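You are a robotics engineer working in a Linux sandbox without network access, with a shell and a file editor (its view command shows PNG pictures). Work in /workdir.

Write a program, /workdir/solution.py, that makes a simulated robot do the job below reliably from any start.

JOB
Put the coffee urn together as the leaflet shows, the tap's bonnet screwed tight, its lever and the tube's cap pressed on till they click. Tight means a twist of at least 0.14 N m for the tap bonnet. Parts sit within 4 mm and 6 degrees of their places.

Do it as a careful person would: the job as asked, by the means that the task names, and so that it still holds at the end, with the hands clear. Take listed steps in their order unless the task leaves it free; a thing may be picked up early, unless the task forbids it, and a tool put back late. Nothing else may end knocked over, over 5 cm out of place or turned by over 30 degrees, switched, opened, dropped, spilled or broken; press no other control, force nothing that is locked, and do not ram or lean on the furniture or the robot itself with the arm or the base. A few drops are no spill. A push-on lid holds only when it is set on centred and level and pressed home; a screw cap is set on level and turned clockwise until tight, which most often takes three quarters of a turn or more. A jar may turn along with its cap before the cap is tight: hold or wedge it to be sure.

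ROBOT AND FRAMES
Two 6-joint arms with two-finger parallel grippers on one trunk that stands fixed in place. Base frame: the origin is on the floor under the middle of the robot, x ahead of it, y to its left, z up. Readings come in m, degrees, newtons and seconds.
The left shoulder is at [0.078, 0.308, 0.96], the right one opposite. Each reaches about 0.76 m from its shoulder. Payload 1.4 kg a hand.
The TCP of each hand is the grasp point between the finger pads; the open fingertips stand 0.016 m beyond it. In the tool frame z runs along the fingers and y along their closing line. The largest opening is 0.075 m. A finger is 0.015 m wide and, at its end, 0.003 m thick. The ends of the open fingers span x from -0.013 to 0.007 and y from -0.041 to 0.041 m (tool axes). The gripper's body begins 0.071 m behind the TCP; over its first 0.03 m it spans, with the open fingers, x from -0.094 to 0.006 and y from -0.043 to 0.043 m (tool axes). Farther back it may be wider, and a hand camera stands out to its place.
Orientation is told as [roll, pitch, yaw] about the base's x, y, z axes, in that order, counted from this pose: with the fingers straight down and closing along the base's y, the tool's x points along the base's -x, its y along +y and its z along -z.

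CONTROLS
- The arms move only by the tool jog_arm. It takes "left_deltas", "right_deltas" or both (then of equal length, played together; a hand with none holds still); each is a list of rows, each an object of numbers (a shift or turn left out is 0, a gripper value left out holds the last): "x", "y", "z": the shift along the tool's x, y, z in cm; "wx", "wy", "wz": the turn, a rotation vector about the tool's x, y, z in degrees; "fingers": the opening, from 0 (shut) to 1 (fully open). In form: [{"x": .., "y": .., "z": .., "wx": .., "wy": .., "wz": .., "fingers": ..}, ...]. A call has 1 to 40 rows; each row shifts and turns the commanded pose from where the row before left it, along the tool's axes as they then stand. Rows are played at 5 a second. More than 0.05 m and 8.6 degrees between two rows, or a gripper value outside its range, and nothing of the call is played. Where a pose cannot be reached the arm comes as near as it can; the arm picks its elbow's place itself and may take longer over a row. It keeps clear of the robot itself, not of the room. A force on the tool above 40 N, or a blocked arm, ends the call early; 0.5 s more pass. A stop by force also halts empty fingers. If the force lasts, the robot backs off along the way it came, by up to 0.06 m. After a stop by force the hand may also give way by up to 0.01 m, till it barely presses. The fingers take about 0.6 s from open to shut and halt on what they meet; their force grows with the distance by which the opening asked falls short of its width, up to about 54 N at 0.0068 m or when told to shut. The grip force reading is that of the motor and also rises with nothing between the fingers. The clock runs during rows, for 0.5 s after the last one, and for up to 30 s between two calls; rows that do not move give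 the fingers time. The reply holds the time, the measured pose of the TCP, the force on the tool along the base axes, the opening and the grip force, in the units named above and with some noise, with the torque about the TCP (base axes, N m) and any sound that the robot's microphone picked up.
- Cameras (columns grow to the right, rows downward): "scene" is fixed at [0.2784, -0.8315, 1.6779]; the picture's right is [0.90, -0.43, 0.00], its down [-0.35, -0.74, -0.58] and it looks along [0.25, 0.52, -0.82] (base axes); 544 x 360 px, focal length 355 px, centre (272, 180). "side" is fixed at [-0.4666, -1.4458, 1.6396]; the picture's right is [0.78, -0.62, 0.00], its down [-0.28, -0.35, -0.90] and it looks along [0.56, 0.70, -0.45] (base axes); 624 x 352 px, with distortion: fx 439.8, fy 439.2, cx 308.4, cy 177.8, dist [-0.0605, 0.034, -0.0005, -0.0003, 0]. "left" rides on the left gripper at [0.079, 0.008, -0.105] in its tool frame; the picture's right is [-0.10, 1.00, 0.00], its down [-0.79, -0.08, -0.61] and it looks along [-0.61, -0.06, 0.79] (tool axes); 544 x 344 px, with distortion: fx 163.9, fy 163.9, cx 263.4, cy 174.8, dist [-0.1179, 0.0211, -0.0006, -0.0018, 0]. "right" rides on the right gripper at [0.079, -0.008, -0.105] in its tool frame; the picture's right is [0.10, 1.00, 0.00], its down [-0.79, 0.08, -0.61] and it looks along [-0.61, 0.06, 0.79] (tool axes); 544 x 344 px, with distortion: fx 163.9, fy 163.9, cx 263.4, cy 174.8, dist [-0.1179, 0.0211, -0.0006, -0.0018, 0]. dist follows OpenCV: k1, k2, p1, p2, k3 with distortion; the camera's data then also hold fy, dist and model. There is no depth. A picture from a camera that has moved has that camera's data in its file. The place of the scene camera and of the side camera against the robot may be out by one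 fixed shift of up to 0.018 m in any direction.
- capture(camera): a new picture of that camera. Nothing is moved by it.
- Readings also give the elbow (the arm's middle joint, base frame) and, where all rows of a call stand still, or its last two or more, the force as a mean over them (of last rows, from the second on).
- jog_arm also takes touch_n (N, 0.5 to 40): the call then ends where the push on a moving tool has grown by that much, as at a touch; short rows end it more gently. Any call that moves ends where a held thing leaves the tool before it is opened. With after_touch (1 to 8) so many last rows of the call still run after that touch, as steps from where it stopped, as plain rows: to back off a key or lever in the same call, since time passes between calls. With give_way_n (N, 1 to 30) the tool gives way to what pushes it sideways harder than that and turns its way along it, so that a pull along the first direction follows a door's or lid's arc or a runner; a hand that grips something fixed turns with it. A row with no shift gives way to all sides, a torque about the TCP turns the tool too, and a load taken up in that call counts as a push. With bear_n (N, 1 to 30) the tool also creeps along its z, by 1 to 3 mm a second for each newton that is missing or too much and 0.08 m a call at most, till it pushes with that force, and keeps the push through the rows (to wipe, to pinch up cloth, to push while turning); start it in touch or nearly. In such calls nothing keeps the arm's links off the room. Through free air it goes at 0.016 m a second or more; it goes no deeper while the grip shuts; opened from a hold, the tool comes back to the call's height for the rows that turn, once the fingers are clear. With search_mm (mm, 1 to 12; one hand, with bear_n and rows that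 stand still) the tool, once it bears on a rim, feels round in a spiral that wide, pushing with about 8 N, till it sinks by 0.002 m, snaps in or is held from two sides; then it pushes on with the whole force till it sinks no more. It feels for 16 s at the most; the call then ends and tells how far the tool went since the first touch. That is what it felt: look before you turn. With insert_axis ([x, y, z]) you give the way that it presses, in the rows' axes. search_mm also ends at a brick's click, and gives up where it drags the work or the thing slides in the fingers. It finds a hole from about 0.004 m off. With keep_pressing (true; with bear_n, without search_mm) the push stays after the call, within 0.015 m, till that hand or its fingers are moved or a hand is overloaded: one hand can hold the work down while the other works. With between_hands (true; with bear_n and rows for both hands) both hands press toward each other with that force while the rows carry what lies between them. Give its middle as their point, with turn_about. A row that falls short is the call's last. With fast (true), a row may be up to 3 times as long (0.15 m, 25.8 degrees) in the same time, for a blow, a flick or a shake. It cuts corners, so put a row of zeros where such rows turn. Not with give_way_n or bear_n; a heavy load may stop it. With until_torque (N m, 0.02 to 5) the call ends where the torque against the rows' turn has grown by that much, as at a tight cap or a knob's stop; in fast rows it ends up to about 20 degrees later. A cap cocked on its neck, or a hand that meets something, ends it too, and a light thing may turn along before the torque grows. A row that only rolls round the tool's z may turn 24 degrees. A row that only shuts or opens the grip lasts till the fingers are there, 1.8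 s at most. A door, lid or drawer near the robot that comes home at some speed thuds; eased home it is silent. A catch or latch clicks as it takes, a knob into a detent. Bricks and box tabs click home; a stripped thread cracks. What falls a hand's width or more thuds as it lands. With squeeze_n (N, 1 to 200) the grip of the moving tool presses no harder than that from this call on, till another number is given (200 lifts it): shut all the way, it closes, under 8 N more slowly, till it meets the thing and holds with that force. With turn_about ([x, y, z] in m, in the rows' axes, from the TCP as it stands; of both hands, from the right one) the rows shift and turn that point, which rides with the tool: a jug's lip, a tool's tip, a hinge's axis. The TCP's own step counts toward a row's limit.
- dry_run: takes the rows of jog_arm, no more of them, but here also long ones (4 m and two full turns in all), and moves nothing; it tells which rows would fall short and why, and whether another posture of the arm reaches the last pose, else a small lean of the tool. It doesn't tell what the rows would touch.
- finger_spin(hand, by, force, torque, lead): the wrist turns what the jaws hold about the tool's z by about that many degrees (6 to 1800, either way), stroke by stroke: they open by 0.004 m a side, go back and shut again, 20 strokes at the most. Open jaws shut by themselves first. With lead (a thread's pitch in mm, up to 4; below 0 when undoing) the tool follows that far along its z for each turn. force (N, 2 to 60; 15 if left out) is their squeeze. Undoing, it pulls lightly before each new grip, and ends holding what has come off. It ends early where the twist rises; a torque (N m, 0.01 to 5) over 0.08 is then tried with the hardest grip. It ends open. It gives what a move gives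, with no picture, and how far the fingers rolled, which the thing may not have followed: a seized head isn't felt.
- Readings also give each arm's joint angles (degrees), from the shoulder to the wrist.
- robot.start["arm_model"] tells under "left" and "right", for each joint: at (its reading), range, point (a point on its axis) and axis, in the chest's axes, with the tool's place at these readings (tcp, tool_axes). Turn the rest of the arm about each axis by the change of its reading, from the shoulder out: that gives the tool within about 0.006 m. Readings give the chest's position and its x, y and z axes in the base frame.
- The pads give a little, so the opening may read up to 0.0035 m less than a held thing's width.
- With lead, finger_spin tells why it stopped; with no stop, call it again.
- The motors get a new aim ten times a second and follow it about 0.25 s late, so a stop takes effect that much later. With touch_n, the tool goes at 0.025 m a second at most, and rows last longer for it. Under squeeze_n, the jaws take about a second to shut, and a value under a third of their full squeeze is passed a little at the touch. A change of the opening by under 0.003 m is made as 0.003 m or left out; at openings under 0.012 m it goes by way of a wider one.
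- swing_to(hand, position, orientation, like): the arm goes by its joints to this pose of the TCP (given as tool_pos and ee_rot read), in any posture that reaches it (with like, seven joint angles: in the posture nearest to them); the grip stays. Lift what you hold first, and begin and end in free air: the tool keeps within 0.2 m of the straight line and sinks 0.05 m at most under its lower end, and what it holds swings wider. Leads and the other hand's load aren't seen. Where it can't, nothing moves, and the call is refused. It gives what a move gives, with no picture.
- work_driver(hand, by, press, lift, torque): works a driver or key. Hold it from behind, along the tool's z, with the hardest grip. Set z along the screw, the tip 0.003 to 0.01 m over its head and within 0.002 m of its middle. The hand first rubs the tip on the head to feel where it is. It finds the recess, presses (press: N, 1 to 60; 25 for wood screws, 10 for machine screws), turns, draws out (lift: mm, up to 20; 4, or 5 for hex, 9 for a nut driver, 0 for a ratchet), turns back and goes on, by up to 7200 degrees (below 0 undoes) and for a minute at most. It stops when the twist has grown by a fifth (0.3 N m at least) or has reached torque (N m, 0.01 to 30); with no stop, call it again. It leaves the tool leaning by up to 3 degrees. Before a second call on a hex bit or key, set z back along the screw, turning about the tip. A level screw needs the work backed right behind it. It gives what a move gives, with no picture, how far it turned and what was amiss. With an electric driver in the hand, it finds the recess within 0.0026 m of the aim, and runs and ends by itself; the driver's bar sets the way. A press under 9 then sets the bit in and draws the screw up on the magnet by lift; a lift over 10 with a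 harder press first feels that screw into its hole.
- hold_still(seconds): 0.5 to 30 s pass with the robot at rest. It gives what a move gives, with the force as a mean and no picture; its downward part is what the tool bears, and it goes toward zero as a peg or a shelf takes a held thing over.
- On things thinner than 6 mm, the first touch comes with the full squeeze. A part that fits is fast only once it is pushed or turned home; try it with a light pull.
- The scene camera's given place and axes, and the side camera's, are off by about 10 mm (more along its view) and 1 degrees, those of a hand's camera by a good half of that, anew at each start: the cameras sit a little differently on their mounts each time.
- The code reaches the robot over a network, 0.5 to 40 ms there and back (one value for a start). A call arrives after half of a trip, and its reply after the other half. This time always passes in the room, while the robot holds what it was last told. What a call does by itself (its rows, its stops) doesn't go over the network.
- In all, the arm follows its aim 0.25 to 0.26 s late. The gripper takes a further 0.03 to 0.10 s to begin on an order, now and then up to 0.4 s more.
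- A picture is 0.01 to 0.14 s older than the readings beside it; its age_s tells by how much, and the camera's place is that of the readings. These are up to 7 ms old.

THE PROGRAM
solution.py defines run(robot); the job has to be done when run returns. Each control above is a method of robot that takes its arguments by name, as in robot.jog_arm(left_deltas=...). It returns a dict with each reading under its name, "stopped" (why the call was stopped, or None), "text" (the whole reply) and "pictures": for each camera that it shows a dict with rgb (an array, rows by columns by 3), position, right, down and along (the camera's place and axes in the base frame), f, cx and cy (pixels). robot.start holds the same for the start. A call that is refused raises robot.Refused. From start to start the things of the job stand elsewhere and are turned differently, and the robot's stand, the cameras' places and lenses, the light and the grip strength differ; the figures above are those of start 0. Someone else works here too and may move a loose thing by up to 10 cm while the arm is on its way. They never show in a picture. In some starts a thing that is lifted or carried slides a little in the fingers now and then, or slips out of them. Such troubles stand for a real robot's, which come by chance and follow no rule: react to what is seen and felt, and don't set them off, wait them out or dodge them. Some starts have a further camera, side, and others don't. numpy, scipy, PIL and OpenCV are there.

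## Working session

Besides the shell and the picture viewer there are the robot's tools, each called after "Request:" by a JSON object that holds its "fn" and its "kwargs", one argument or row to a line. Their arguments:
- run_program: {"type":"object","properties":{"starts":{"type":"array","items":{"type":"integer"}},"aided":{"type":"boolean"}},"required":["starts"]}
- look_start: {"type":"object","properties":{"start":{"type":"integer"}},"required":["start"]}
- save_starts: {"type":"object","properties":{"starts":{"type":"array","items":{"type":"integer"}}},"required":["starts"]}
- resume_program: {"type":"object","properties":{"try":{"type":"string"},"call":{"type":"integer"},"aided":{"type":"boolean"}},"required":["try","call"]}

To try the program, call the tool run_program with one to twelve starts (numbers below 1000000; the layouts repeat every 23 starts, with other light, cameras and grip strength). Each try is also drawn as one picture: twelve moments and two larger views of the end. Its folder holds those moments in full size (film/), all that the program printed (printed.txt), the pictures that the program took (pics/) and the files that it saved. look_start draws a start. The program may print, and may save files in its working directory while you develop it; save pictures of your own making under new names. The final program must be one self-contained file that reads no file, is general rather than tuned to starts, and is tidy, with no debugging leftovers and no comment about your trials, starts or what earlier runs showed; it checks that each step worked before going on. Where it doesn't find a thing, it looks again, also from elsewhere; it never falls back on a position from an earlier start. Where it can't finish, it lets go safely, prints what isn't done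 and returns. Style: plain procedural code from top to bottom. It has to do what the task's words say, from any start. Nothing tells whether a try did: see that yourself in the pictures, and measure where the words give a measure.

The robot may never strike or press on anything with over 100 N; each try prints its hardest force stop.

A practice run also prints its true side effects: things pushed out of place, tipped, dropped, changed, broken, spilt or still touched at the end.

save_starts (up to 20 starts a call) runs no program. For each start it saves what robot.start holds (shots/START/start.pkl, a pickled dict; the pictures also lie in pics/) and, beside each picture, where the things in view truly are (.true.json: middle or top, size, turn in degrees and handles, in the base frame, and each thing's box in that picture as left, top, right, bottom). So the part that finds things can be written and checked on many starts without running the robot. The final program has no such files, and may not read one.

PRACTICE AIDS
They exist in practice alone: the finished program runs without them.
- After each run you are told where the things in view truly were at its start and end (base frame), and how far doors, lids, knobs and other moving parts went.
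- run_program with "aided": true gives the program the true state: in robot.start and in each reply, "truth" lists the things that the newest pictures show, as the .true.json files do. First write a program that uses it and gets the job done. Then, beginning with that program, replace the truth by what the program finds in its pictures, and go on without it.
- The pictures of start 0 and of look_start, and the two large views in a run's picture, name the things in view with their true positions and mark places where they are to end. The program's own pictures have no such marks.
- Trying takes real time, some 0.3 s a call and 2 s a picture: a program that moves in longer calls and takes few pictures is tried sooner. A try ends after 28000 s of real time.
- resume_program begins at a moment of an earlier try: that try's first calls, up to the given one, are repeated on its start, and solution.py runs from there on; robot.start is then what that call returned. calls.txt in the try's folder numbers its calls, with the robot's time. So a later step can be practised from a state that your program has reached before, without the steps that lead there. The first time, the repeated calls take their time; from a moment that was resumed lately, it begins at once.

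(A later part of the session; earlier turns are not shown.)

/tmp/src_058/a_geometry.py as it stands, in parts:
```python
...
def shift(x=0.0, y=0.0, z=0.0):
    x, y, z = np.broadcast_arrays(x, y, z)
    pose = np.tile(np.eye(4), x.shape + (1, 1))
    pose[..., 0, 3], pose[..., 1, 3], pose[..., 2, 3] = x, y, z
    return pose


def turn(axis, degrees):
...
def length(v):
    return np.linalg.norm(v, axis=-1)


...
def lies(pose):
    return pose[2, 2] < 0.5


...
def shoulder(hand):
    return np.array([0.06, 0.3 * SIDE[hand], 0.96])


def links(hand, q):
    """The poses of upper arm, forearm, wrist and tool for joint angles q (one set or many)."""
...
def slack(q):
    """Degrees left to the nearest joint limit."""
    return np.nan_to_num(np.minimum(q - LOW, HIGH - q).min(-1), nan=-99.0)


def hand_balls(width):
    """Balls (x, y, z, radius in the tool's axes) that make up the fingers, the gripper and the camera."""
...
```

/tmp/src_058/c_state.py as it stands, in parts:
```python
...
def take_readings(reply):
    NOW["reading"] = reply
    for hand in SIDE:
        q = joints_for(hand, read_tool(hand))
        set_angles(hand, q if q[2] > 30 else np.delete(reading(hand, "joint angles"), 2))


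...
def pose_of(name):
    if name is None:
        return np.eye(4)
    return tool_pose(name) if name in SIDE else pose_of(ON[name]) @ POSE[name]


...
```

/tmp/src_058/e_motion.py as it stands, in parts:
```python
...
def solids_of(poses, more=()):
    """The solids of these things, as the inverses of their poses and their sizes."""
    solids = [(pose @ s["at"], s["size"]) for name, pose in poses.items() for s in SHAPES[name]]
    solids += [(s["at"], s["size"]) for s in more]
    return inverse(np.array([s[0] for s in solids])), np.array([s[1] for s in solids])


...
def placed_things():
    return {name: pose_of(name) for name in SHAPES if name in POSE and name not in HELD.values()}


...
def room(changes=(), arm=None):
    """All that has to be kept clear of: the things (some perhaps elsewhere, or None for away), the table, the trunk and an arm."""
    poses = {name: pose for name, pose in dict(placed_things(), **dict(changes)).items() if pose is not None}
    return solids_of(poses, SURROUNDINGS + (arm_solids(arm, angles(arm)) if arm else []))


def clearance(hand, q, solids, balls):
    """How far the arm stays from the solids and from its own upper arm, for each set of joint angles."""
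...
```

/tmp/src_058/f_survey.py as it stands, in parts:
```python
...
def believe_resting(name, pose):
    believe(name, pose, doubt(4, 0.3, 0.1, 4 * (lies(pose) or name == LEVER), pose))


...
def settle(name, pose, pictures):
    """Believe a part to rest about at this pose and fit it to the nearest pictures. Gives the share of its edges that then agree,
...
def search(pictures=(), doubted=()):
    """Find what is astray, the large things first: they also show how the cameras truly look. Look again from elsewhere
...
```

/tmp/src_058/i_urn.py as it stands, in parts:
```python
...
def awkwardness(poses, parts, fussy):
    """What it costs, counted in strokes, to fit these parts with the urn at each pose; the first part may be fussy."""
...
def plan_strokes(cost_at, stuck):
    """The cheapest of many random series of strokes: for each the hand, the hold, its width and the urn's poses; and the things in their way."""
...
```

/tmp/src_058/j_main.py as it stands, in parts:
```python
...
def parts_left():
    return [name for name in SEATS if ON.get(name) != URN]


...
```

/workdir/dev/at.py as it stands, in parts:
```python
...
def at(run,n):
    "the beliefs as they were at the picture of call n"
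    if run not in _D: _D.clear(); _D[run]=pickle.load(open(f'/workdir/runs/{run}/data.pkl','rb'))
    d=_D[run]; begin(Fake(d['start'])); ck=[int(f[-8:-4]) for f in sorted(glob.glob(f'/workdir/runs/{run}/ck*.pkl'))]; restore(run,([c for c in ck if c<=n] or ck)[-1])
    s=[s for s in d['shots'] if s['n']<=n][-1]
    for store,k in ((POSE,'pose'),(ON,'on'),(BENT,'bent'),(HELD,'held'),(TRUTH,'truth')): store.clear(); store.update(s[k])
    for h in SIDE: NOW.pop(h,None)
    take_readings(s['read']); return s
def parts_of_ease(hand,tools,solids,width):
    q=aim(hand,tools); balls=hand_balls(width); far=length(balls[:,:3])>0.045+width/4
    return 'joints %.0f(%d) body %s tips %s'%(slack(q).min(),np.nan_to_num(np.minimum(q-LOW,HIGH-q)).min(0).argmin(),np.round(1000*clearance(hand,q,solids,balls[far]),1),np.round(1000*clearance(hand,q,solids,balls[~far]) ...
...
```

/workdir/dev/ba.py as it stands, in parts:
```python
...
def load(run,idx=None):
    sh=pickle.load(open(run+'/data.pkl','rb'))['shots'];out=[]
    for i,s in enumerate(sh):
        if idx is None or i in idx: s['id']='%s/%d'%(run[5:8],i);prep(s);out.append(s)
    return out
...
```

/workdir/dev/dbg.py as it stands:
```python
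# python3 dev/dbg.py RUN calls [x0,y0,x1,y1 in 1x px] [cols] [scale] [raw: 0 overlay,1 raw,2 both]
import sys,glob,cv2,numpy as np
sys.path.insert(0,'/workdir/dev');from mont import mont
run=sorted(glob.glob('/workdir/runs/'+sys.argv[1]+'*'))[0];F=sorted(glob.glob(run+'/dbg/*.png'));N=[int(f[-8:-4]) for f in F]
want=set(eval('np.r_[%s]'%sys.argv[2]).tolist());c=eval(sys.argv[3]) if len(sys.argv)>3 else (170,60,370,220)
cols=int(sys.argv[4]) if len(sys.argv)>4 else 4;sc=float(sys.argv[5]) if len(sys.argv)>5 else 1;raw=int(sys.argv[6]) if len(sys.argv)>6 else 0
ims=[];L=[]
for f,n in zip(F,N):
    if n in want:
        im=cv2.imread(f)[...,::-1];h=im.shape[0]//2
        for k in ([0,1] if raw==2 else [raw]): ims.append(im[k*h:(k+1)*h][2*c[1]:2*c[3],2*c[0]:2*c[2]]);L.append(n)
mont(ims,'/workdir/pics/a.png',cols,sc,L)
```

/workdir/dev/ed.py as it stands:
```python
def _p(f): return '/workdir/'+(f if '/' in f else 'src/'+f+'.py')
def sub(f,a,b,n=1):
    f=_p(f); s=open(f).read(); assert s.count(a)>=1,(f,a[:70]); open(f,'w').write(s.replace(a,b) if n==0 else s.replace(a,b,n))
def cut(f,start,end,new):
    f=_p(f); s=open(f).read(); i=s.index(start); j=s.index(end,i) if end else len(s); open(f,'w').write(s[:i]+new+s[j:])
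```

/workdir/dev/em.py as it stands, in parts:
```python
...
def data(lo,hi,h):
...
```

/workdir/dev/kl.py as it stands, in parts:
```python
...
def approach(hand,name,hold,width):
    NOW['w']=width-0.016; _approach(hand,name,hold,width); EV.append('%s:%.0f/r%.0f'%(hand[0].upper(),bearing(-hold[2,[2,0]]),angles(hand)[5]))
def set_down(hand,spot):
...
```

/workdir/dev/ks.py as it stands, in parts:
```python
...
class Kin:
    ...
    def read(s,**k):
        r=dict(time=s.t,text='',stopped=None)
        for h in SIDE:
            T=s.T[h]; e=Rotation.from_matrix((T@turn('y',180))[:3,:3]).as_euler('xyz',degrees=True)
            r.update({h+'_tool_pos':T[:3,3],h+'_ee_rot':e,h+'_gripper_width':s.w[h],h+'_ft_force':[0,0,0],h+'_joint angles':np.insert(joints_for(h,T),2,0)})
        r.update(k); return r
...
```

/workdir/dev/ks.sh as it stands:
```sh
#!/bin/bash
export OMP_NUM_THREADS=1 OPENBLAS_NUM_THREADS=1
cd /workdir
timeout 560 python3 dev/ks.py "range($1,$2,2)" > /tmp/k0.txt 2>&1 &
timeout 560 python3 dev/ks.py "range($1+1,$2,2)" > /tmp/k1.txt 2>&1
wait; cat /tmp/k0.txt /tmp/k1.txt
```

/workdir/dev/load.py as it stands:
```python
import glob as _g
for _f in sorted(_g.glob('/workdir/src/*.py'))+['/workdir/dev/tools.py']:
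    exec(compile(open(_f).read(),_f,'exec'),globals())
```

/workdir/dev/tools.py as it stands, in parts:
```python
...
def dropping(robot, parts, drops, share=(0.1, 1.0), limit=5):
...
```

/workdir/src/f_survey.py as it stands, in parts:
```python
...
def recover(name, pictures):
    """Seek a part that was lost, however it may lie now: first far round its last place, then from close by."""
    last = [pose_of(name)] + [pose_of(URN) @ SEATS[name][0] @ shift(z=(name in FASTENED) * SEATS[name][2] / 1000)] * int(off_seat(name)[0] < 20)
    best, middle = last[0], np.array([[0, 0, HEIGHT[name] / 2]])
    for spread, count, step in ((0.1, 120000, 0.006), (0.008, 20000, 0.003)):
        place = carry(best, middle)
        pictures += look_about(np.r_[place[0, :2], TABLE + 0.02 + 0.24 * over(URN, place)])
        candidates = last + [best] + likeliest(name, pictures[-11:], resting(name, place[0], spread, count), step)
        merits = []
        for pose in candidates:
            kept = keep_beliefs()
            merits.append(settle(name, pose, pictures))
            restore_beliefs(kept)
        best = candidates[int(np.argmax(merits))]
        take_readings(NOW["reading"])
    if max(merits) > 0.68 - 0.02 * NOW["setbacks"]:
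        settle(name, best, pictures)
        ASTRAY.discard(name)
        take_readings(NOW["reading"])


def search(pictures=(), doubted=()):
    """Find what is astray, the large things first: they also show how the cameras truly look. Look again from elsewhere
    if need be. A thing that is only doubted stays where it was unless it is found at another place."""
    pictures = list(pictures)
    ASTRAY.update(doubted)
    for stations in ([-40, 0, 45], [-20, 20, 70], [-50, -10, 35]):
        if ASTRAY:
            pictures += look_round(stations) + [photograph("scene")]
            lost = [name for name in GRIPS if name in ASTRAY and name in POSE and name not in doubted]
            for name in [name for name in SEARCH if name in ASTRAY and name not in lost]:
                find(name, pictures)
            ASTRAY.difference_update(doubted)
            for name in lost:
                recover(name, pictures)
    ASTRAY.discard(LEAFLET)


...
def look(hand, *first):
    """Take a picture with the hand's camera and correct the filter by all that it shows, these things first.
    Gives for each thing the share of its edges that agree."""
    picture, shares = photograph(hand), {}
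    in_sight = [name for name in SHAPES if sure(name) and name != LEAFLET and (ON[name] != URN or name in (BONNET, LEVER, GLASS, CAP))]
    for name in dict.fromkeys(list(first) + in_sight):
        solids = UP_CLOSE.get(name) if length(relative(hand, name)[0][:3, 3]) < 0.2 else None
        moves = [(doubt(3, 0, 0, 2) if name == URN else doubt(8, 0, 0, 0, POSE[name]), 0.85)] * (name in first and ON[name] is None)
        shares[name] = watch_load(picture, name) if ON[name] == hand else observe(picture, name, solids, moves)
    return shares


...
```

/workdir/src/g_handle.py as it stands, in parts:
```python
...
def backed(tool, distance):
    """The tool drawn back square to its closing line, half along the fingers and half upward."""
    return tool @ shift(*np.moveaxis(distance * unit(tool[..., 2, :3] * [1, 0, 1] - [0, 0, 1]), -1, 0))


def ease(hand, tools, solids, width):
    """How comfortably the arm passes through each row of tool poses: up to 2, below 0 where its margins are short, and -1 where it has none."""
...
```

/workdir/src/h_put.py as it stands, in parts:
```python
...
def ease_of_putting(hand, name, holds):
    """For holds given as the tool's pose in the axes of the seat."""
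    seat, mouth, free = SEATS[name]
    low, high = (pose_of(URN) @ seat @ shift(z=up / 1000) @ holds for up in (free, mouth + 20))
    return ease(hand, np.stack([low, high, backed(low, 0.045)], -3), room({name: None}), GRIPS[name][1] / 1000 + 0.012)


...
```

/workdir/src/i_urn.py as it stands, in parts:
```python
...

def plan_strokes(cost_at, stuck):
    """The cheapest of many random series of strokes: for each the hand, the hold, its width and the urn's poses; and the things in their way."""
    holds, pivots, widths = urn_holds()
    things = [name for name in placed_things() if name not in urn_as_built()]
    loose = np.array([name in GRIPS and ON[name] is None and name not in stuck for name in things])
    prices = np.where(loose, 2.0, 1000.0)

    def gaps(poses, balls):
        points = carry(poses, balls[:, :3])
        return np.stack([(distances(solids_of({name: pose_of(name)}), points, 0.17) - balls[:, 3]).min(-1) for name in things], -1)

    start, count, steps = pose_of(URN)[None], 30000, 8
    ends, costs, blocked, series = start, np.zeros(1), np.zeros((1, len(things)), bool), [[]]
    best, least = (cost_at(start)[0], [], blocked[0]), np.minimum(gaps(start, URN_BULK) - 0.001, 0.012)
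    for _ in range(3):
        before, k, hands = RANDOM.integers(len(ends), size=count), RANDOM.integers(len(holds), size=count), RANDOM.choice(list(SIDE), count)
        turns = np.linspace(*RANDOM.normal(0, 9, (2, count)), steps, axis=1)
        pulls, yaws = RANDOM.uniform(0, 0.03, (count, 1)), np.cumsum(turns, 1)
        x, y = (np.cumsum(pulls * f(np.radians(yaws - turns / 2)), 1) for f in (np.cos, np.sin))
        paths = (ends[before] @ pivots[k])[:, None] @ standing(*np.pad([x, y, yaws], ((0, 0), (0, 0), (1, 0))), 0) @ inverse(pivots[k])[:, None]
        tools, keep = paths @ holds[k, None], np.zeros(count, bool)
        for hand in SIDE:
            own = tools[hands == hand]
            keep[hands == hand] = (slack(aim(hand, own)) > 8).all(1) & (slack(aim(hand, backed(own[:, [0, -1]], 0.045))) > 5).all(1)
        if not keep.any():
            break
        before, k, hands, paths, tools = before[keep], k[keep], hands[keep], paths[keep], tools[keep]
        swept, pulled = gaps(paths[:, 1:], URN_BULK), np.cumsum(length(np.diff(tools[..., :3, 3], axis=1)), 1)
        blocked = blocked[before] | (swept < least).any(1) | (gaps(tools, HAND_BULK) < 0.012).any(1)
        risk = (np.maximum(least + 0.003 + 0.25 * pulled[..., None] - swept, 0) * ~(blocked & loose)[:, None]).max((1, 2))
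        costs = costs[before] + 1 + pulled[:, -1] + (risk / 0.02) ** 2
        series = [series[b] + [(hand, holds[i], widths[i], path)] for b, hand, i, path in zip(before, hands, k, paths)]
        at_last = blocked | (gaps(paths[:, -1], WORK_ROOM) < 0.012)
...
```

```bash
cd /workdir && for d in runs/0[456]*; do [ -f $d/notes.txt ] && grep "lowered.*sight tube" $d/notes.txt | grep "tilt 1[0-9][0-9] " | sed 's/.*z \[ *\([0-9]*\).*tilt \([0-9]*\).*/\1/' | tr '\n' ' ' | sed "s|^|$(basename $d): |; s|$|\n|"; done | cut -c1-250; sed -n 28,57p src/b_shapes.py | cut -c1-200; for s in 400 405 409 414 416; do grep "DROPPED sight\|final sight" runs/060_start$s/notes.txt | cut -c1-170; done
```

```text
050_start31: 201 158 112 91 
050_start7: 201 156 114 89 
060_start400: 201 158 112 93 
060_start402: 200 168 171 167 172 168 173 199 171 168 203 168 171 168 189 178 172 168 170 168 202 168 171 168 175 173 168 171 168 173 168 202 168 180 173 168 170 168 171 168 170 169 
060_start405: 202 168 171 167 173 167 172 167 170 168 169 169 202 168 171 168 169 168 169 168 171 169 172 168 
060_start409: 201 156 112 90 
060_start411: 201 167 213 246 204 168 171 168 169 168 203 168 
    return dict(sides=cue, top=cue, bottom=cue)


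URN, BOARD, PLUNGER, SPRING, BONNET, LEVER = "coffee urn", "tap parts board", "tap plunger", "tap spring", "tap bonnet", "tap lever"
GLASS, CAP, STEM, BASKET, SPREADER, LID = "sight tube", "tube cap", "pump stem", "coffee basket", "spreader plate", "urn lid"
LEAFLET = "leaflet"
WIDE, INNER = (BASKET, SPREADER, LID), (STEM, BASKET, SPREADER, LID)
TAP, GAUGE = shift(0.165), shift(0.0705, 0.1)
ALONG_X, ALONG_Y = turn("y", 90), turn("x", -90)
URN_BASE = [tube(93.2, 0, 54, sides=DARK, bottom=DARK, collar=DARK)]
URN_BODY = [tube(91.8, 257.5, 260.3, 86, bead=STEEL), tube(88, 54, 257.5, 86)] + URN_BASE
SHAPES = {
    URN: URN_BODY + [tube(15, 73, 114.6, 11, at=TAP, sides=DARK, top=DARK), tube(6.6, 47.1, 66, at=TAP, sides=DARK, bottom=DARK),
                     tube(11, 66, 76, at=TAP), tube(8, 86, 152, at=shift(z=0.085) @ ALONG_X),
                     tube(11.7, 221, 246, 7, at=GAUGE), tube(11.7, 70, 97, 7, at=GAUGE)]
    + [block(12, 4, z, z + 9, at=turn("z", bearing(GAUGE[:2, 3])) @ shift(0.099)) for z in (76, 226)]
    + [tube(6.1, -25, 25, at=shift(0, s * 0.122, 0.2158) @ ALONG_X, sides=DARK) for s in (-1, 1)]
    + [tube(6.1, -14, 14, at=shift(x, s * 0.103, 0.2158) @ ALONG_Y, sides=DARK) for s in (-1, 1) for x in (-0.031, 0.031)],
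    BOARD: [block(110, 25, 0, 22.2, lip=PALE)],
    PLUNGER: [tube(10, 5, 18.7, sides=RED, top=RED), tube(8, 0, 5, bottom=RED), tube(4.6, 18.7, 53.5, sides=STEEL, top=STEEL)],
    SPRING: [tube(7.8, 0, 16, 5.5, **all_round(DARK))],
    LEVER: [tube(9.7, 0, 15.4, sides=RED, bottom=RED), block(4.3, 7.9, 15.4, 28, sides=RED), block(4.3, 9.1, 28, 40, sides=RED),
            block(4.3, 10.4, 40, 52, sides=RED, top=RED)],
    GLASS: [tube(6, 0, 175, sides=BLUE, top=BLUE)],
    BONNET: [tube(20.9, 0, 17.8, **all_round(DARK))],
    CAP: [tube(14.6, 0, 24, **all_round(DARK))],
    STEM: [tube(27.4, 0, 10.2, lip=STEEL), tube(4.9, 10.2, 190, sides=STEEL, top=STEEL), tube(13, 110, 112.6, lip=STEEL)],
    BASKET: [tube(70.6, 60, 62.7, 66, collar=GREEN, top=STEEL), tube(69.3, 2, 60, 66), tube(66, 0, 3), tube(9, 3, 70.5, 5.2, hole=DARK)],
    SPREADER: [tube(71.6, 0, 3.8, lip=PALE), tube(15.2, 3.8, 16, 9.2, hole=DARK)],
    LID: [tube(94.3, 0, 11.6, lip=GREY), tube(60, 11.6, 20), tube(30, 20, 25), tube(9, 25, 33.4), tube(16.9, 33.4, 48, **all_round(DARK))],
109 199s DROPPED sight tube [0.488  0.2153 1.0134] ([0.399, 0.102, 0.746], 90)
1431 2189s   final sight tube est in urn [71.8 99.6 83.7] tilt 0.6 | true in urn [70.  98.3] z [ 83. 258.] tilt 180 yaw 58
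212 353s DROPPED sight tube [0.5874 0.0639 0.9854] ([0.467, 0.143, 0.746], 90)
1664 3061s   final sight tube est in urn [ 413.4 -327.     6.6] tilt 89.9 | true in urn [ 338.9 -278.4] z [ 0. 12.] tilt 90 yaw -35
109 201s DROPPED sight tube [0.4734 0.2029 0.9573] ([0.381, 0.122, 0.746], 90)
657 1076s   final sight tube est in urn [70.7 99.7 83.6] tilt 0.1 | true in urn [69.6 99. ] z [ 83. 258.] tilt 180 yaw 54
164 282s DROPPED sight tube [0.5527 0.0019 1.0344] ([0.548, 0.215, 0.746], 90)
1118 1864s   final sight tube est in urn [ 71.1 100.   83.4] tilt 0.2 | true in urn [71.8 99.7] z [ 83. 258.] tilt 0 yaw 133
128 223s DROPPED sight tube [0.4305 0.1683 0.8154] ([0.408, 0.17, 0.832], 1)
698 1121s   final sight tube est in urn [71.3 98.7 83.8] tilt 0.2 | true in urn [69.6 99.1] z [ 83. 258.] tilt 0 yaw -58
```

```bash
cd /workdir && grep -B2 "TROUBLE the sight tube is not where" runs/060_start407/notes.txt runs/060_start405/notes.txt -h | cut -c1-170; python3 dev/dbg.py 060_start407 "137:226" "(0,0,1088,688)" 3 0.42 2>&1 | tail -1 | cut -c1-200; ls runs/060_start407/dbg | sed -n 14,36p | tr '\n' ' '
```

```text
134 254s SEATED False [284.6 -77.2  82. ] sight tube est in urn [  89.8 -173.     5.8] tilt 82.0 | true in urn [ 161.2 -136.7] z [-3. 37.] tilt 97 yaw 34
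137 261s look right !tube 0.47/188/2 urn 0.73/203/4 !board 0.30/44/1 !plunger 0.00/39/0 !spring 0.25/20/4 !lever 0.02/52/0 bonnet 0.88/41/0 basket 0.75/36/0 lid 0.98/105/
137 261s TROUBLE the sight tube is not where it was ['fetch', 'take', 'approach', 'expect', 'lose'] ['F [-1.2, -0.4, -1.2] w 14.5  ', 'F [-2.5, -2.8, -0.5] w 27.6  '] [('
--
180 355s look right tube 0.95/85/1 urn 0.76/240/4 board 0.89/37/1 !lever 0.10/39/0 bonnet 0.86/43/0 basket 0.78/49/0 lid 0.96/105/1 
182 357s look right !tube 0.45/223/2 !urn 0.54/199/2 board 0.94/49/2 spring 0.79/14/6 !lever 0.04/96/0 bonnet 0.58/19/0 !basket 0.33/9/0 lid 0.87/94/3 
182 357s TROUBLE the sight tube is not where it was ['fetch', 'take', 'approach', 'expect', 'lose'] ['F [1.3, 1.1, 1.2] w 14.5  ', 'F [-2.7, -2.6, 0.4] w 27.8  '] [('sigh
--
223 442s SEATED False [282.  -77.   82.1] sight tube est in urn [  84.9 -176.8    6. ] tilt 82.1 | true in urn [ 161.2 -136.7] z [-3. 37.] tilt 97 yaw 34
226 448s look right !tube 0.49/190/0 urn 0.76/228/2 board 0.95/41/2 !plunger 0.00/11/0 !lever 0.14/44/0 bonnet 0.81/43/0 basket 0.84/49/0 lid 0.98/104/1 
226 448s TROUBLE the sight tube is not where it was ['fetch', 'take', 'approach', 'expect', 'lose'] ['F [0.4, 0.1, 1.3] w 14.5  ', 'F [1.0, 1.7, 0.2] w 27.8  '] [('sight 
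--
267 532s SEATED False [280.8 -76.9  82.1] sight tube est in urn [  83.9 -177.1    6.1] tilt 82.1 | true in urn [ 161.2 -136.7] z [-3. 37.] tilt 97 yaw 34
270 539s look right !tube 0.51/193/1 urn 0.79/218/5 board 0.88/32/1 !lever 0.03/34/0 bonnet 0.85/47/0 basket 0.80/56/0 lid 0.95/104/0 
270 539s TROUBLE the sight tube is not where it was ['fetch', 'take', 'approach', 'expect', 'lose'] ['F [-1.3, -0.5, -1.2] w 14.5  ', 'F [-1.3, -1.1, 0.1] w 27.8  '] [('s
--
249 426s look left tube 0.94/80/0 urn 0.91/85/0 board 1.00/78/0 plunger 0.80/20/0 spring 0.95/21/0 lever 0.83/48/1 bonnet 1.00/37/0 cap 1.00/26/1 plate 1.00/36/0 lid 0.91
251 428s look left !tube 0.40/205/6 !urn 0.91/46/0 board 0.97/72/2 spring 0.80/30/1 lever 0.84/69/2 bonnet 1.00/28/1 cap 1.00/25/0 plate 0.88/33/1 lid 1.00/37/4 
251 428s TROUBLE the sight tube is not where it was ['fetch', '<genexpr>', 'move_for', 'set_aside', 'take', 'approach', 'expect', 'lose'] ['F [1.0, 0.5, -0.1] w 27.5  ', 
0141.png 0180.png 0182.png 0185.png 0186.png 0226.png 0229.png 0230.png 0270.png 0273.png 0274.png 0278.png 0280.png 0285.png 0293.png 0294.png 0333.png 0335.png 0340.png 0342.png 0344.png 0346.png 0348.png 
```

View /workdir/runs/060_start407/dbg/0182.png

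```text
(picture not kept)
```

```bash
cd /workdir && cat > /tmp/e6.py <<'EOF'
exec(open('/workdir/dev/ed.py').read())
sub('h_put','''    low, high = (pose_of(URN) @ seat @ shift(z=up / 1000) @ holds for up in (free, mouth + 20))
    return ease(hand, np.stack([low, high, backed(low, 0.045)], -3), room''','''    way = [pose_of(URN) @ seat @ shift(z=up / 1000) @ holds for up in np.linspace(mouth + 20, free, int(mouth / 40) + 2)]
    return ease(hand, np.stack(way + [backed(way[-1], 0.045)], -3), room''')
sub('h_put','np.linspace(mouth + 20, free,','np.linspace(free, mouth + 20,'); sub('h_put','backed(way[-1], 0.045)','backed(way[0], 0.045)')
sub('f_survey','''[:3, 3]) < 0.2 else None''','''[:3, 3]) < 0.2 and not lies(pose_of(name)) else None''')
cut('f_survey','''        best = candidates[int(np.argmax(merits))]
        take_readings''','''def search(''','''        best, found = candidates[int(np.argmax(merits))], max(merits) > 0.68 - 0.02 * NOW["setbacks"]
        if found:
            settle(name, best, pictures)
        take_readings(NOW["reading"])
    if found:
        ASTRAY.discard(name)


''')
EOF
python3 /tmp/e6.py
cat > dev/rs.py <<'EOF'
# where real slips left the parts
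import os; os.environ['KIN']='1'
exec(open('/workdir/dev/load.py').read())
for run in sorted(glob.glob('/workdir/runs/0[3-9]*')):
    if not os.path.exists(run+'/data.pkl') or 'left the tool' not in open(run+'/printed.txt').read(): continue
    d=pickle.load(open(run+'/data.pkl','rb')); T={}
    for i,(n,c,k,r) in enumerate(d['log']):
        if 'left the tool' in (r.get('stopped') or ''):
            h='left' if 'left_deltas' in k else 'right'; s=[s for s in d['shots'] if s['n']<n]
            if not s or h not in s[-1]['held']: continue
            s=s[-1]; name=s['held'][h]; a=[x for x in d['shots'] if x['n']>n]; t=a[min(3,len(a)-1)]['truth'].get(name) if a else None
            p=np.array(r[h+'_tool_pos']); U=s['pose'][URN][:2,3] if 'pose' in s else np.zeros(2)
            print(run[-12:],name,'tool z %.2f  from urn %.2f'%(p[2]-TABLE,length(p[:2]-U)),t and ('lands %.2f from tool, z %.2f tilt %s, %.2f from urn'%(length(np.array(t['centre'][:2])-p[:2]),t['centre'][2]-TABLE,t.get('tilt'),length(np.array(t['centre'][:2])-U))))
EOF
timeout 500 python3 dev/rs.py 2>&1 | cut -c1-160
```

```text
/044_start11 tube cap tool z 0.24  from urn 0.22 lands 0.48 from tool, z 0.02 tilt 90, 0.40 from urn
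/044_start22 spreader plate tool z 0.33  from urn 0.05 lands 0.03 from tool, z 0.24 tilt 13, 0.02 from urn
s/044_start6 spreader plate tool z 0.13  from urn 0.37 lands 0.03 from tool, z 0.01 tilt 0, 0.40 from urn
/047_start16 urn lid tool z 0.29  from urn 0.33 lands 0.02 from tool, z 0.02 tilt 0, 0.34 from urn
/048_start16 tube cap tool z 0.34  from urn 0.28 lands 0.08 from tool, z 0.02 tilt 90, 0.31 from urn
/048_start26 coffee basket tool z 0.19  from urn 0.24 lands 0.01 from tool, z 0.04 tilt 0, 0.24 from urn
/048_start26 spreader plate tool z 0.10  from urn 0.45 lands 0.03 from tool, z 0.01 tilt 0, 0.48 from urn
s/048_start5 spreader plate tool z 0.07  from urn 0.38 lands 0.04 from tool, z 0.01 tilt 0, 0.42 from urn
/050_start31 sight tube tool z 0.06  from urn 0.18 lands 0.06 from tool, z 0.01 tilt 90, 0.23 from urn
/052_start31 pump stem tool z 0.26  from urn 0.16 lands 0.02 from tool, z 0.02 tilt 97, 0.14 from urn
054_start107 spreader plate tool z 0.14  from urn 0.37 lands 0.03 from tool, z 0.01 tilt 0, 0.40 from urn
058_start301 urn lid tool z 0.25  from urn 0.30 lands 0.03 from tool, z 0.02 tilt 0, 0.33 from urn
058_start303 coffee basket tool z 0.18  from urn 0.25 lands 0.01 from tool, z 0.04 tilt 0, 0.24 from urn
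058_start318 pump stem tool z 0.32  from urn 0.19 lands 0.12 from tool, z 0.02 tilt 97, 0.12 from urn
```

```bash
cd /workdir && cat > /tmp/e7.py <<'EOF'
exec(open('/workdir/dev/ed.py').read())
sub('f_survey','''        if found:
            settle(name, best, pictures)
        take_readings(NOW["reading"])
    if found:
        ASTRAY.discard(name)
''','''        if found:
            believe_resting(name, best)
        take_readings(NOW["reading"])
    if found:
        settle(name, best, pictures)
        ASTRAY.discard(name)
        take_readings(NOW["reading"])
''')
EOF
python3 /tmp/e7.py; sed -n 8,36p runs/058_start309/notes.txt | cut -c1-150;  grep -v " look \| glided\|SEATED" runs/060_start411/notes.txt | sed -n '/DROPPED spreader/,/GIVEN UP/p' | sed 's/F \[.*//; s/est in urn//; s/true in urn//; s/spreader plate//g' | cut -c1-230 | head -14
```

```text
34 81s look right cap 1.00/30/0 urn 0.83/86/2 stem 0.96/135/1 basket 0.75/72/0 plate 0.90/62/1 | held err [ 9.8 -0.   0.1] tilt est 0.6 true 1
37 85s lowered left 1.7 tube cap est in urn [271.8 317.6   1.1] tilt 0.5 | true in urn [271.3 316.8] z [ 0. 25.] tilt 0 yaw -10 F [-0.4, 0.0, 4.0] w 2
39 88s LET GO tube cap est in urn [271.8 317.6   1.1] tilt 0.5 | true in urn [271.3 316.8] z [ 0. 25.] tilt 0 yaw -10
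40 88s look right cap 1.00/53/0 urn 0.84/83/1 stem 0.96/139/1 basket 0.71/68/0 plate 0.90/51/0 
43 95s look right urn 0.70/215/0 tube 1.00/25/1 cap 0.91/11/0 stem 0.88/117/1 basket 0.80/79/1 plate 1.00/59/0 lid 0.85/61/1 
45 97s look right urn 0.84/227/2 cap 0.95/20/0 stem 0.96/54/1 basket 0.71/92/0 plate 0.96/53/0 lid 0.97/35/0 
59 119s look left board 1.00/59/0 plunger 0.83/24/0 spring 1.00/14/0 lever 1.00/25/0 tube 0.98/45/0 bonnet 1.00/21/0 cap 0.90/10/0 stem 0.92/61/0 bask
60 119s look right board 0.98/47/0 plunger 0.83/23/0 spring 1.00/14/0 lever 0.88/25/0 tube 1.00/45/0 bonnet 0.86/14/0 cap 1.00/19/0 stem 0.82/105/0 ba
77 142s FIND coffee urn [ 0.6153 -0.1398] -> (array([ 0.6052, -0.1118,  0.7398]), -154) true (array([ 0.6136, -0.1117,  0.74  ]), -154, 0)
77 142s HAULED right 0.0306 planned [ 0.6091 -0.1343] -164 urn est [ 0.6052 -0.1118] -154 true [ 0.6136 -0.1117] -154 tilt 0
80 153s look right urn 0.80/274/1 board 0.97/64/1 plunger 0.60/25/0 spring 0.93/14/1 lever 0.96/26/0 tube 0.96/69/0 bonnet 0.89/9/0 stem 0.79/77/0 bas
82 155s look right urn 0.77/282/1 board 0.96/54/0 plunger 0.96/23/0 spring 0.86/14/1 lever 0.90/30/1 tube 0.96/77/0 stem 0.73/81/1 basket 0.83/70/0 li
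96 177s look left board 1.00/58/0 plunger 0.67/24/0 spring 1.00/14/0 lever 1.00/25/0 tube 0.89/45/0 bonnet 1.00/21/0 cap 0.90/10/0 stem 0.72/60/0 !bas
97 177s look right board 0.98/47/0 plunger 0.83/23/0 spring 0.86/14/0 lever 1.00/25/0 tube 0.98/43/0 bonnet 1.00/12/0 cap 1.00/19/0 stem 0.77/105/0 ba
114 200s FIND coffee urn [ 0.5027 -0.1418] -> (array([ 0.506 , -0.1449,  0.74  ]), -172) true (array([ 0.5144, -0.1442,  0.74  ]), -172, 0)
114 200s HAULED right 0.0306 planned [ 0.5    -0.1359] -171 urn est [ 0.506  -0.1449] -172 true [ 0.5144 -0.1442] -172 tilt 0
115 208s TROUBLE the right arm has no room where it is to go ['bring_urn_near', 'move_urn', 'haul', 'approach', 'travel'] ['F [0.4, 0.0, 0.7] w 13.7  
118 213s look left urn 0.83/234/0 board 1.00/59/1 plunger 0.69/26/0 spring 0.93/14/0 lever 1.00/25/0 tube 0.98/45/0 bonnet 1.00/21/0 cap 0.90/10/1 ste
119 213s look right urn 0.74/258/0 board 1.00/46/0 plunger 0.78/23/0 spring 0.86/14/0 lever 0.96/25/0 tube 0.96/45/0 bonnet 0.92/13/0 cap 1.00/19/0 st
121 220s TROUBLE the left arm has no room where it is to go ['bring_urn_near', 'move_urn', 'haul', 'approach', 'travel'] ['F [0.9, -0.1, 0.6] w 46.4  
123 222s look left urn 0.81/235/1 board 1.00/59/0 plunger 0.81/26/0 spring 1.00/14/0 lever 1.00/25/1 tube 0.89/45/0 bonnet 1.00/21/0 cap 0.90/10/0 ste
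124 222s look right urn 0.71/258/0 board 1.00/47/0 plunger 0.83/23/0 spring 1.00/14/0 lever 1.00/25/0 tube 0.98/45/0 bonnet 1.00/12/0 cap 1.00/19/0 st
128 230s look right urn 0.74/240/1 board 0.98/58/0 plunger 0.80/25/1 spring 0.57/14/0 lever 0.91/22/0 tube 1.00/17/0 bonnet 1.00/10/0 stem 0.78/146/0 
130 232s look right urn 0.82/208/2 board 1.00/52/0 plunger 0.74/19/0 spring 0.73/11/0 bonnet 1.00/9/0 stem 0.83/179/0 basket 0.83/75/1 lid 0.91/33/0 
144 253s look left board 1.00/59/0 plunger 0.83/24/0 spring 0.93/14/0 lever 1.00/25/0 tube 1.00/45/0 bonnet 1.00/21/0 cap 0.90/10/0 stem 0.90/58/0 !ba
145 253s look right board 0.98/47/0 plunger 0.78/23/0 spring 0.93/14/0 lever 0.96/25/0 tube 1.00/45/0 bonnet 0.86/14/0 cap 1.00/19/0 stem 0.89/103/0 b
162 277s FIND coffee urn [ 0.474  -0.1399] -> (array([ 0.4742, -0.143 ,  0.74  ]), 178) true (array([ 0.4828, -0.1417,  0.74  ]), 179, 0)
162 277s HAULED right 0.0306 planned [ 0.4713 -0.1401] 179 urn est [ 0.4742 -0.143 ] 178 true [ 0.4828 -0.1417] 179 tilt 0
165 288s look left plunger 0.94/36/0 urn 0.91/187/3 board 1.00/85/0 spring 1.00/16/0 lever 1.00/29/1 tube 0.94/63/0 bonnet 0.95/37/0 stem 0.89/55/1 li
1556 2447s DROPPED  [ 0.5642 -0.082   1.1038] ([0.657, -0.198, 0.749], 175)
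1556 2447s TROUBLE dropped on purpose ['put_in'] ['
1558 2449s LET GO   [ 6.8 65.6  0.8] tilt 0.1 |  [ -9.5 205.1] z [-7. 25.] tilt 175 yaw 159
1558 2449s TROUBLE the  has slipped out of the right hand ['check_hold'] ['
1595 2514s RECOVER  True 0.68(0.649 -0.196 0.760 t0 b-123) others ['0.77(0.649 -0.196 0.758 t2 b-166)', '0.76(0.649 -0.194 0.762 t2 b77)', '0.69(0.649 -0.196 0.760 t0 b-123)'] true ([0.657, -0.198, 0.749], 175, 99.0) 50s
1605 2528s LET GO   [ -7.7 205.3   1.2] tilt 0.1 |  [ -9.8 206.5] z [ 0. 16.] tilt 180 yaw 157
1605 2528s TROUBLE the  has slipped out of the right hand ['fetch', 'take', 'check_hold'] ['
1636 2582s RECOVER  True 0.64(0.651 -0.197 0.762 t1 b-18) others ['0.70(0.653 -0.196 0.761 t2 b-16)', '0.69(0.651 -0.195 0.758 t0 b164)', '0.66(0.658 -0.193 0.748 t0 b57)'] true ([0.658, -0.199, 0.748], 180, 97.0) 36s
1646 2597s LET GO   [ -7.9 204.6   1.2] tilt 0.1 |  [ -9.8 206.5] z [ 0. 16.] tilt 180 yaw 157
1646 2597s TROUBLE the  has slipped out of the right hand ['fetch', 'take', 'check_hold'] ['
1682 2667s RECOVER  True 0.64(0.447 -0.216 0.780 t22 b-100) others ['0.73(0.449 -0.217 0.780 t22 b160)', '0.69(0.653 -0.195 0.757 t0 b157)', '0.68(0.659 -0.193 0.748 t0 b55)'] true ([0.658, -0.199, 0.748], 180, 97.0) 56s
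1685 2676s TROUBLE the  is not where it was ['fetch', 'take', 'approach', 'expect', 'lose'] ['
1714 2723s RECOVER  True 0.72(0.651 -0.196 0.760 t0 b8) others ['0.84(0.659 -0.195 0.748 t0 b45)', '0.74(0.448 -0.219 0.783 t22 b178)', '0.72(0.654 -0.193 0.756 t0 b87)'] true ([0.658, -0.199, 0.748], 180, 97.0) 28s
1724 2737s LET GO   [ -7.8 206.7   1.2] tilt 0.1 |  [ -9.5 205.1] z [ 0. 16.] tilt 180 yaw 157
```

```bash
cd /workdir && cat > /tmp/t309.py <<'EOF'
exec(open('/workdir/dev/at.py').read())
at('058_start309',119); ASTRAY.clear()
for k in range(10):
    st,way=plan_strokes(lambda p: awkwardness(p,parts_left(),0),[])
    if not st: print('none'); continue
    hand,hold,w,path=st[0]; T=path[0]@hold; tools=np.array([T,backed(T,.04),backed(T,.045)]); q=aim(hand,tools)
    ahead=(turn("z", SIDE[hand] * q[:, 0]) @ shift(*-shoulder(hand)) @ links(hand, q)[2])[:, 0, 3]
    print(hand,w,way,parts_of_ease(hand,tools,room(),w+.016),'empty',clearance(hand,q,room({n:None for n in placed_things()}),hand_balls(w)),ahead)
EOF
python3 /tmp/t309.py 2>&1 | cut -c1-220
```

```text
left 0.0306 [] joints 30(4) body [  5.4 -14.4 -16.9] tips [ 8.3 14.2 17.9] empty [ 0.0054 -0.0144 -0.0169] [0.5061 0.5032 0.5029]
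left 0.0306 [] joints 48(4) body [15.1 -3.4 -5.7] tips [ 8.3 14.2 17.9] empty [ 0.0151 -0.0034 -0.0057] [0.4468 0.4335 0.4318]
right 0.0306 [] joints 16(2) body [  5.2 -14.6 -17.1] tips [ 8.3 14.2 17.9] empty [ 0.0052 -0.0146 -0.0171] [0.2222 0.2097 0.2082]
right 0.0306 [] joints 22(4) body [16.5 -2.6 -5.3] tips [ 8.3 14.5 18.1] empty [ 0.0165 -0.0026 -0.0053] [0.2442 0.2383 0.2376]
right 0.0306 [] joints 10(2) body [  8.3 -13.7 -16.6] tips [ 8.3 14.5 18.1] empty [ 0.0083 -0.0137 -0.0166] [0.2101 0.1973 0.1958]
right 0.0306 [] joints 37(2) body [22.1 32.1 33. ] tips [ 8.3 14.1 18. ] empty [0.0298 0.0321 0.0344] [0.2709 0.2606 0.2593]
right 0.0306 [] joints 37(2) body [13.7 23.3 24.5] tips [ 8.3 14.1 18. ] empty [0.0473 0.0477 0.0493] [0.2723 0.2625 0.2612]
left 0.0306 [] joints 48(4) body [15.1 -3.4 -5.7] tips [ 8.3 14.2 17.9] empty [ 0.0151 -0.0034 -0.0057] [0.4468 0.4335 0.4318]
right 0.0306 [] joints 27(2) body [15.1 -3.4 -5.7] tips [ 8.3 14.2 17.9] empty [ 0.0151 -0.0034 -0.0057] [0.2505 0.2438 0.243 ]
left 0.0306 [] joints 30(2) body [  6.1 -10.6 -12.7] tips [ 8.3 14.1 17.8] empty [ 0.0061 -0.0106 -0.0127] [0.5106 0.5073 0.507 ]
```

```bash
cd /workdir && cat > /tmp/e8.py <<'EOF'
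exec(open('/workdir/dev/ed.py').read())
sub('i_urn','''            own = tools[hands == hand]
            keep[hands == hand] = (slack(aim(hand, own)) > 8).all(1) & (slack(aim(hand, backed(own[:, [0, -1]], 0.045))) > 5).all(1)
''','''            keep[hands == hand] = can_follow(hand, tools[hands == hand], fixed)
''')
sub('i_urn','''    prices = np.where(loose, 2.0, 1000.0)
''','''    prices, fixed = np.where(loose, 2.0, 1000.0), solids_of({name: pose_of(name) for name in np.array(things)[~loose]}, SURROUNDINGS)
''')
sub('i_urn','''def plan_strokes(''','''def can_follow(hand, tools, solids):
    """Which rows of tool poses the arm can pass through, with room to back off at both ends."""
    q = aim(hand, backed(tools[:, [0, -1]], 0.045))
    able = (slack(aim(hand, tools)) > 8).all(1) & (slack(q) > 5).all(1)
    able[able] = (clearance(hand, q[able].reshape(-1, 6), solids, HAND_BULK).reshape(-1, 2) > 0.005).all(1)
    return able


def plan_strokes(''')
EOF
python3 /tmp/e8.py; time python3 /tmp/t309.py 2>&1 | cut -c1-120;  dev/ks.sh 0 46 2>&1 > /tmp/ks_all.txt; grep -c "put together" /tmp/ks_all.txt; grep -v "put together" /tmp/ks_all.txt | grep -v " ok " | sort | uniq -c | cut -c1-200; grep " ok " /tmp/ks_all.txt | awk '{s+=$3; c+=$5} END{print s/NR, c/NR}'
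```

```text
right 0.0306 [] joints 48(2) body [ 5.2 12.2 13. ] tips [ 8.3 14.3 18.3] empty [0.0444 0.058  0.06  ] [0.3008 0.2939 0.2
left 0.0306 [] joints 40(2) body [13.7 23.3 24.5] tips [ 8.3 14.1 18. ] empty [0.0294 0.0318 0.0341] [0.5043 0.4965 0.49
right 0.0306 [] joints 48(2) body [ 9.6 21.3 22.1] tips [ 8.3 14.3 18.3] empty [0.0366 0.0519 0.0546] [0.3016 0.295  0.2
right 0.0306 [] joints 40(2) body [20.5 24.9 27.7] tips [ 8.3 14.1 18. ] empty [0.0205 0.0249 0.0277] [0.2793 0.2711 0.2
right 0.0306 [] joints 44(2) body [13.7 23.3 24.6] tips [ 8.3 14.1 18. ] empty [0.0294 0.0318 0.0341] [0.2883 0.2822 0.2
left 0.0306 [] joints 40(2) body [13.7 23.3 24.5] tips [ 8.3 14.1 18. ] empty [0.0294 0.0318 0.0341] [0.5043 0.4965 0.49
right 0.0306 [] joints 37(2) body [13.7 23.3 24.5] tips [ 8.3 14.1 18. ] empty [0.0473 0.0477 0.0493] [0.2723 0.2625 0.2
right 0.0306 [] joints 37(2) body [13.7 23.3 24.5] tips [ 8.3 14.1 18. ] empty [0.0473 0.0477 0.0493] [0.2723 0.2625 0.2
right 0.0306 [] joints 49(2) body [ 5.2 12.2 13. ] tips [ 7.8 14.3 18.3] empty [0.0365 0.0518 0.0545] [0.3037 0.2979 0.2
left 0.0306 [] joints 29(2) body [20.5 24.9 27.7] tips [ 8.3 14.1 18. ] empty [0.0205 0.0249 0.0277] [0.5137 0.5081 0.50
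46
525.478 8.28261
real	0m15.785s
user	0m21.627s
sys	0m1.100s
```

```bash
cd /workdir && export OMP_NUM_THREADS=1 OPENBLAS_NUM_THREADS=1; sed -i "s|EV.append('%s:%.0f/r%.0f'%(hand\[0\].upper(),bearing(-hold\[2,\[2,0\]\]),angles(hand)\[5\]))|EV.append('%s:%.0f/h%.0f'%(hand[0].upper(),bearing(-hold[2,[2,0]]),1000*hold[2,3]))|" dev/kl.py; (timeout 560 python3 dev/kl.py GLASS "range(0,24,2)" v > /tmp/k0.txt 2>&1 & timeout 560 python3 dev/kl.py GLASS "range(1,24,2)" v > /tmp/k1.txt 2>&1; wait); cat /tmp/k0.txt /tmp/k1.txt | cut -c1-200; cat > solution.py <<'EOF'
exec(open('/workdir/dev/load.py').read())
def run(robot): dropping(robot,[GLASS,STEM],[GLASS,STEM],(0.15,0.55),6)
EOF
```

```text
  GLASS 0 ok gap 5 xy [ 0.42 -0.12] b-96 7s R:0/h24 (0.42 up r-32) R:60/h216 (handle 0.57 -0.17 -148) R:85/h168 | 
  GLASS 2 ok gap 7 xy [0.47 0.23] b-110 1s L:80/h169 | 
  GLASS 4 ok gap 48 xy [ 0.58 -0.09] b-141 3s R:130/h117 (0.41 b-112 r114) R:80/h169 | 
  GLASS 6 ok gap 21 xy [ 0.34 -0.04] b144 1s R:95/h166 | 
  GLASS 8 ok gap 28 xy [ 0.39 -0.01] b134 1s R:70/h171 | 
  GLASS 10 FAIL gap 20 xy [ 0.34 -0.13] b-142 42s R:35/h186 (0.44 up r-37) R:60/h216 (handle 0.55 -0.14 -143) L:20/h217 (handle 0.52 -0.12 - | the sight tube cannot be taken so that it goes in
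  GLASS 12 ok gap 4 xy [ 0.59 -0.1 ] b-165 6s L:40/h217 (handle 0.55 0.03 -180) R:40/h216 (handle 0.52 0.03 146) R:-80/h173 | 
  GLASS 14 ok gap 16 xy [0.44 0.21] b-89 10s L:135/h161 (0.49 b-28 r-19) R:80/h169 | 
  GLASS 16 ok gap 9 xy [0.41 0.04] b-71 2s L:-40/h134 (0.50 b110 r-105) L:75/h170 | 
  GLASS 18 ok gap 9 xy [0.47 0.17] b-135 1s L:95/h166 | 
  GLASS 20 ok gap 21 xy [ 0.41 -0.02] b-69 1s R:85/h168 | 
  GLASS 22 ok gap 41 xy [ 0.34 -0.06] b-125 1s R:-70/h174 | 
GLASS [3, 1, 2, 1, 1, 0, 3, 2, 2, 1, 1, 1]
  GLASS 1 ok gap 18 xy [0.48 0.15] b-166 5s R:20/h218 (handle 0.46 -0.06 126) L:100/h165 | 
  GLASS 3 ok gap 40 xy [ 0.39 -0.04] b58 3s R:-50/h177 (0.40 b-112 r-111) R:75/h170 | 
  GLASS 5 ok gap 20 xy [0.47 0.26] b84 1s L:70/h171 | 
  GLASS 7 ok gap 19 xy [0.4  0.16] b-64 1s L:65/h171 | 
  GLASS 9 ok gap 12 xy [ 0.51 -0.15] b-80 2s R:-105/h87 (0.47 b-111 r-68) R:75/h170 | 
  GLASS 11 FAIL gap 35 xy [ 0.32 -0.01] b-176 6s L:60/h216 (handle 0.56 -0.05 144) R:-75/h93 | there is no free place for the sight tube
  GLASS 13 ok gap 11 xy [0.22 0.55] b1 1s L:95/h166 | 
  GLASS 15 ok gap 3 xy [0.58 0.1 ] b-20 2s L:-55/h95 (0.52 b-109 r89) L:85/h168 | 
  GLASS 17 ok gap 15 xy [ 0.44 -0.1 ] b129 1s R:55/h173 | 
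  GLASS 19 ok gap 22 xy [0.52 0.13] b22 3s R:-65/h175 (0.53 b-109 r-95) R:75/h170 | 
  GLASS 21 ok gap 16 xy [ 0.52 -0.21] b32 1s R:-70/h174 | 
  GLASS 23 FAIL gap 26 xy [ 0.65 -0.18] b84 27s L:20/h217 (handle 0.53 -0.10 178) | the sight tube cannot be taken so that it goes in
GLASS [2, 2, 1, 1, 2, 0, 1, 2, 1, 2, 1, 0]
```

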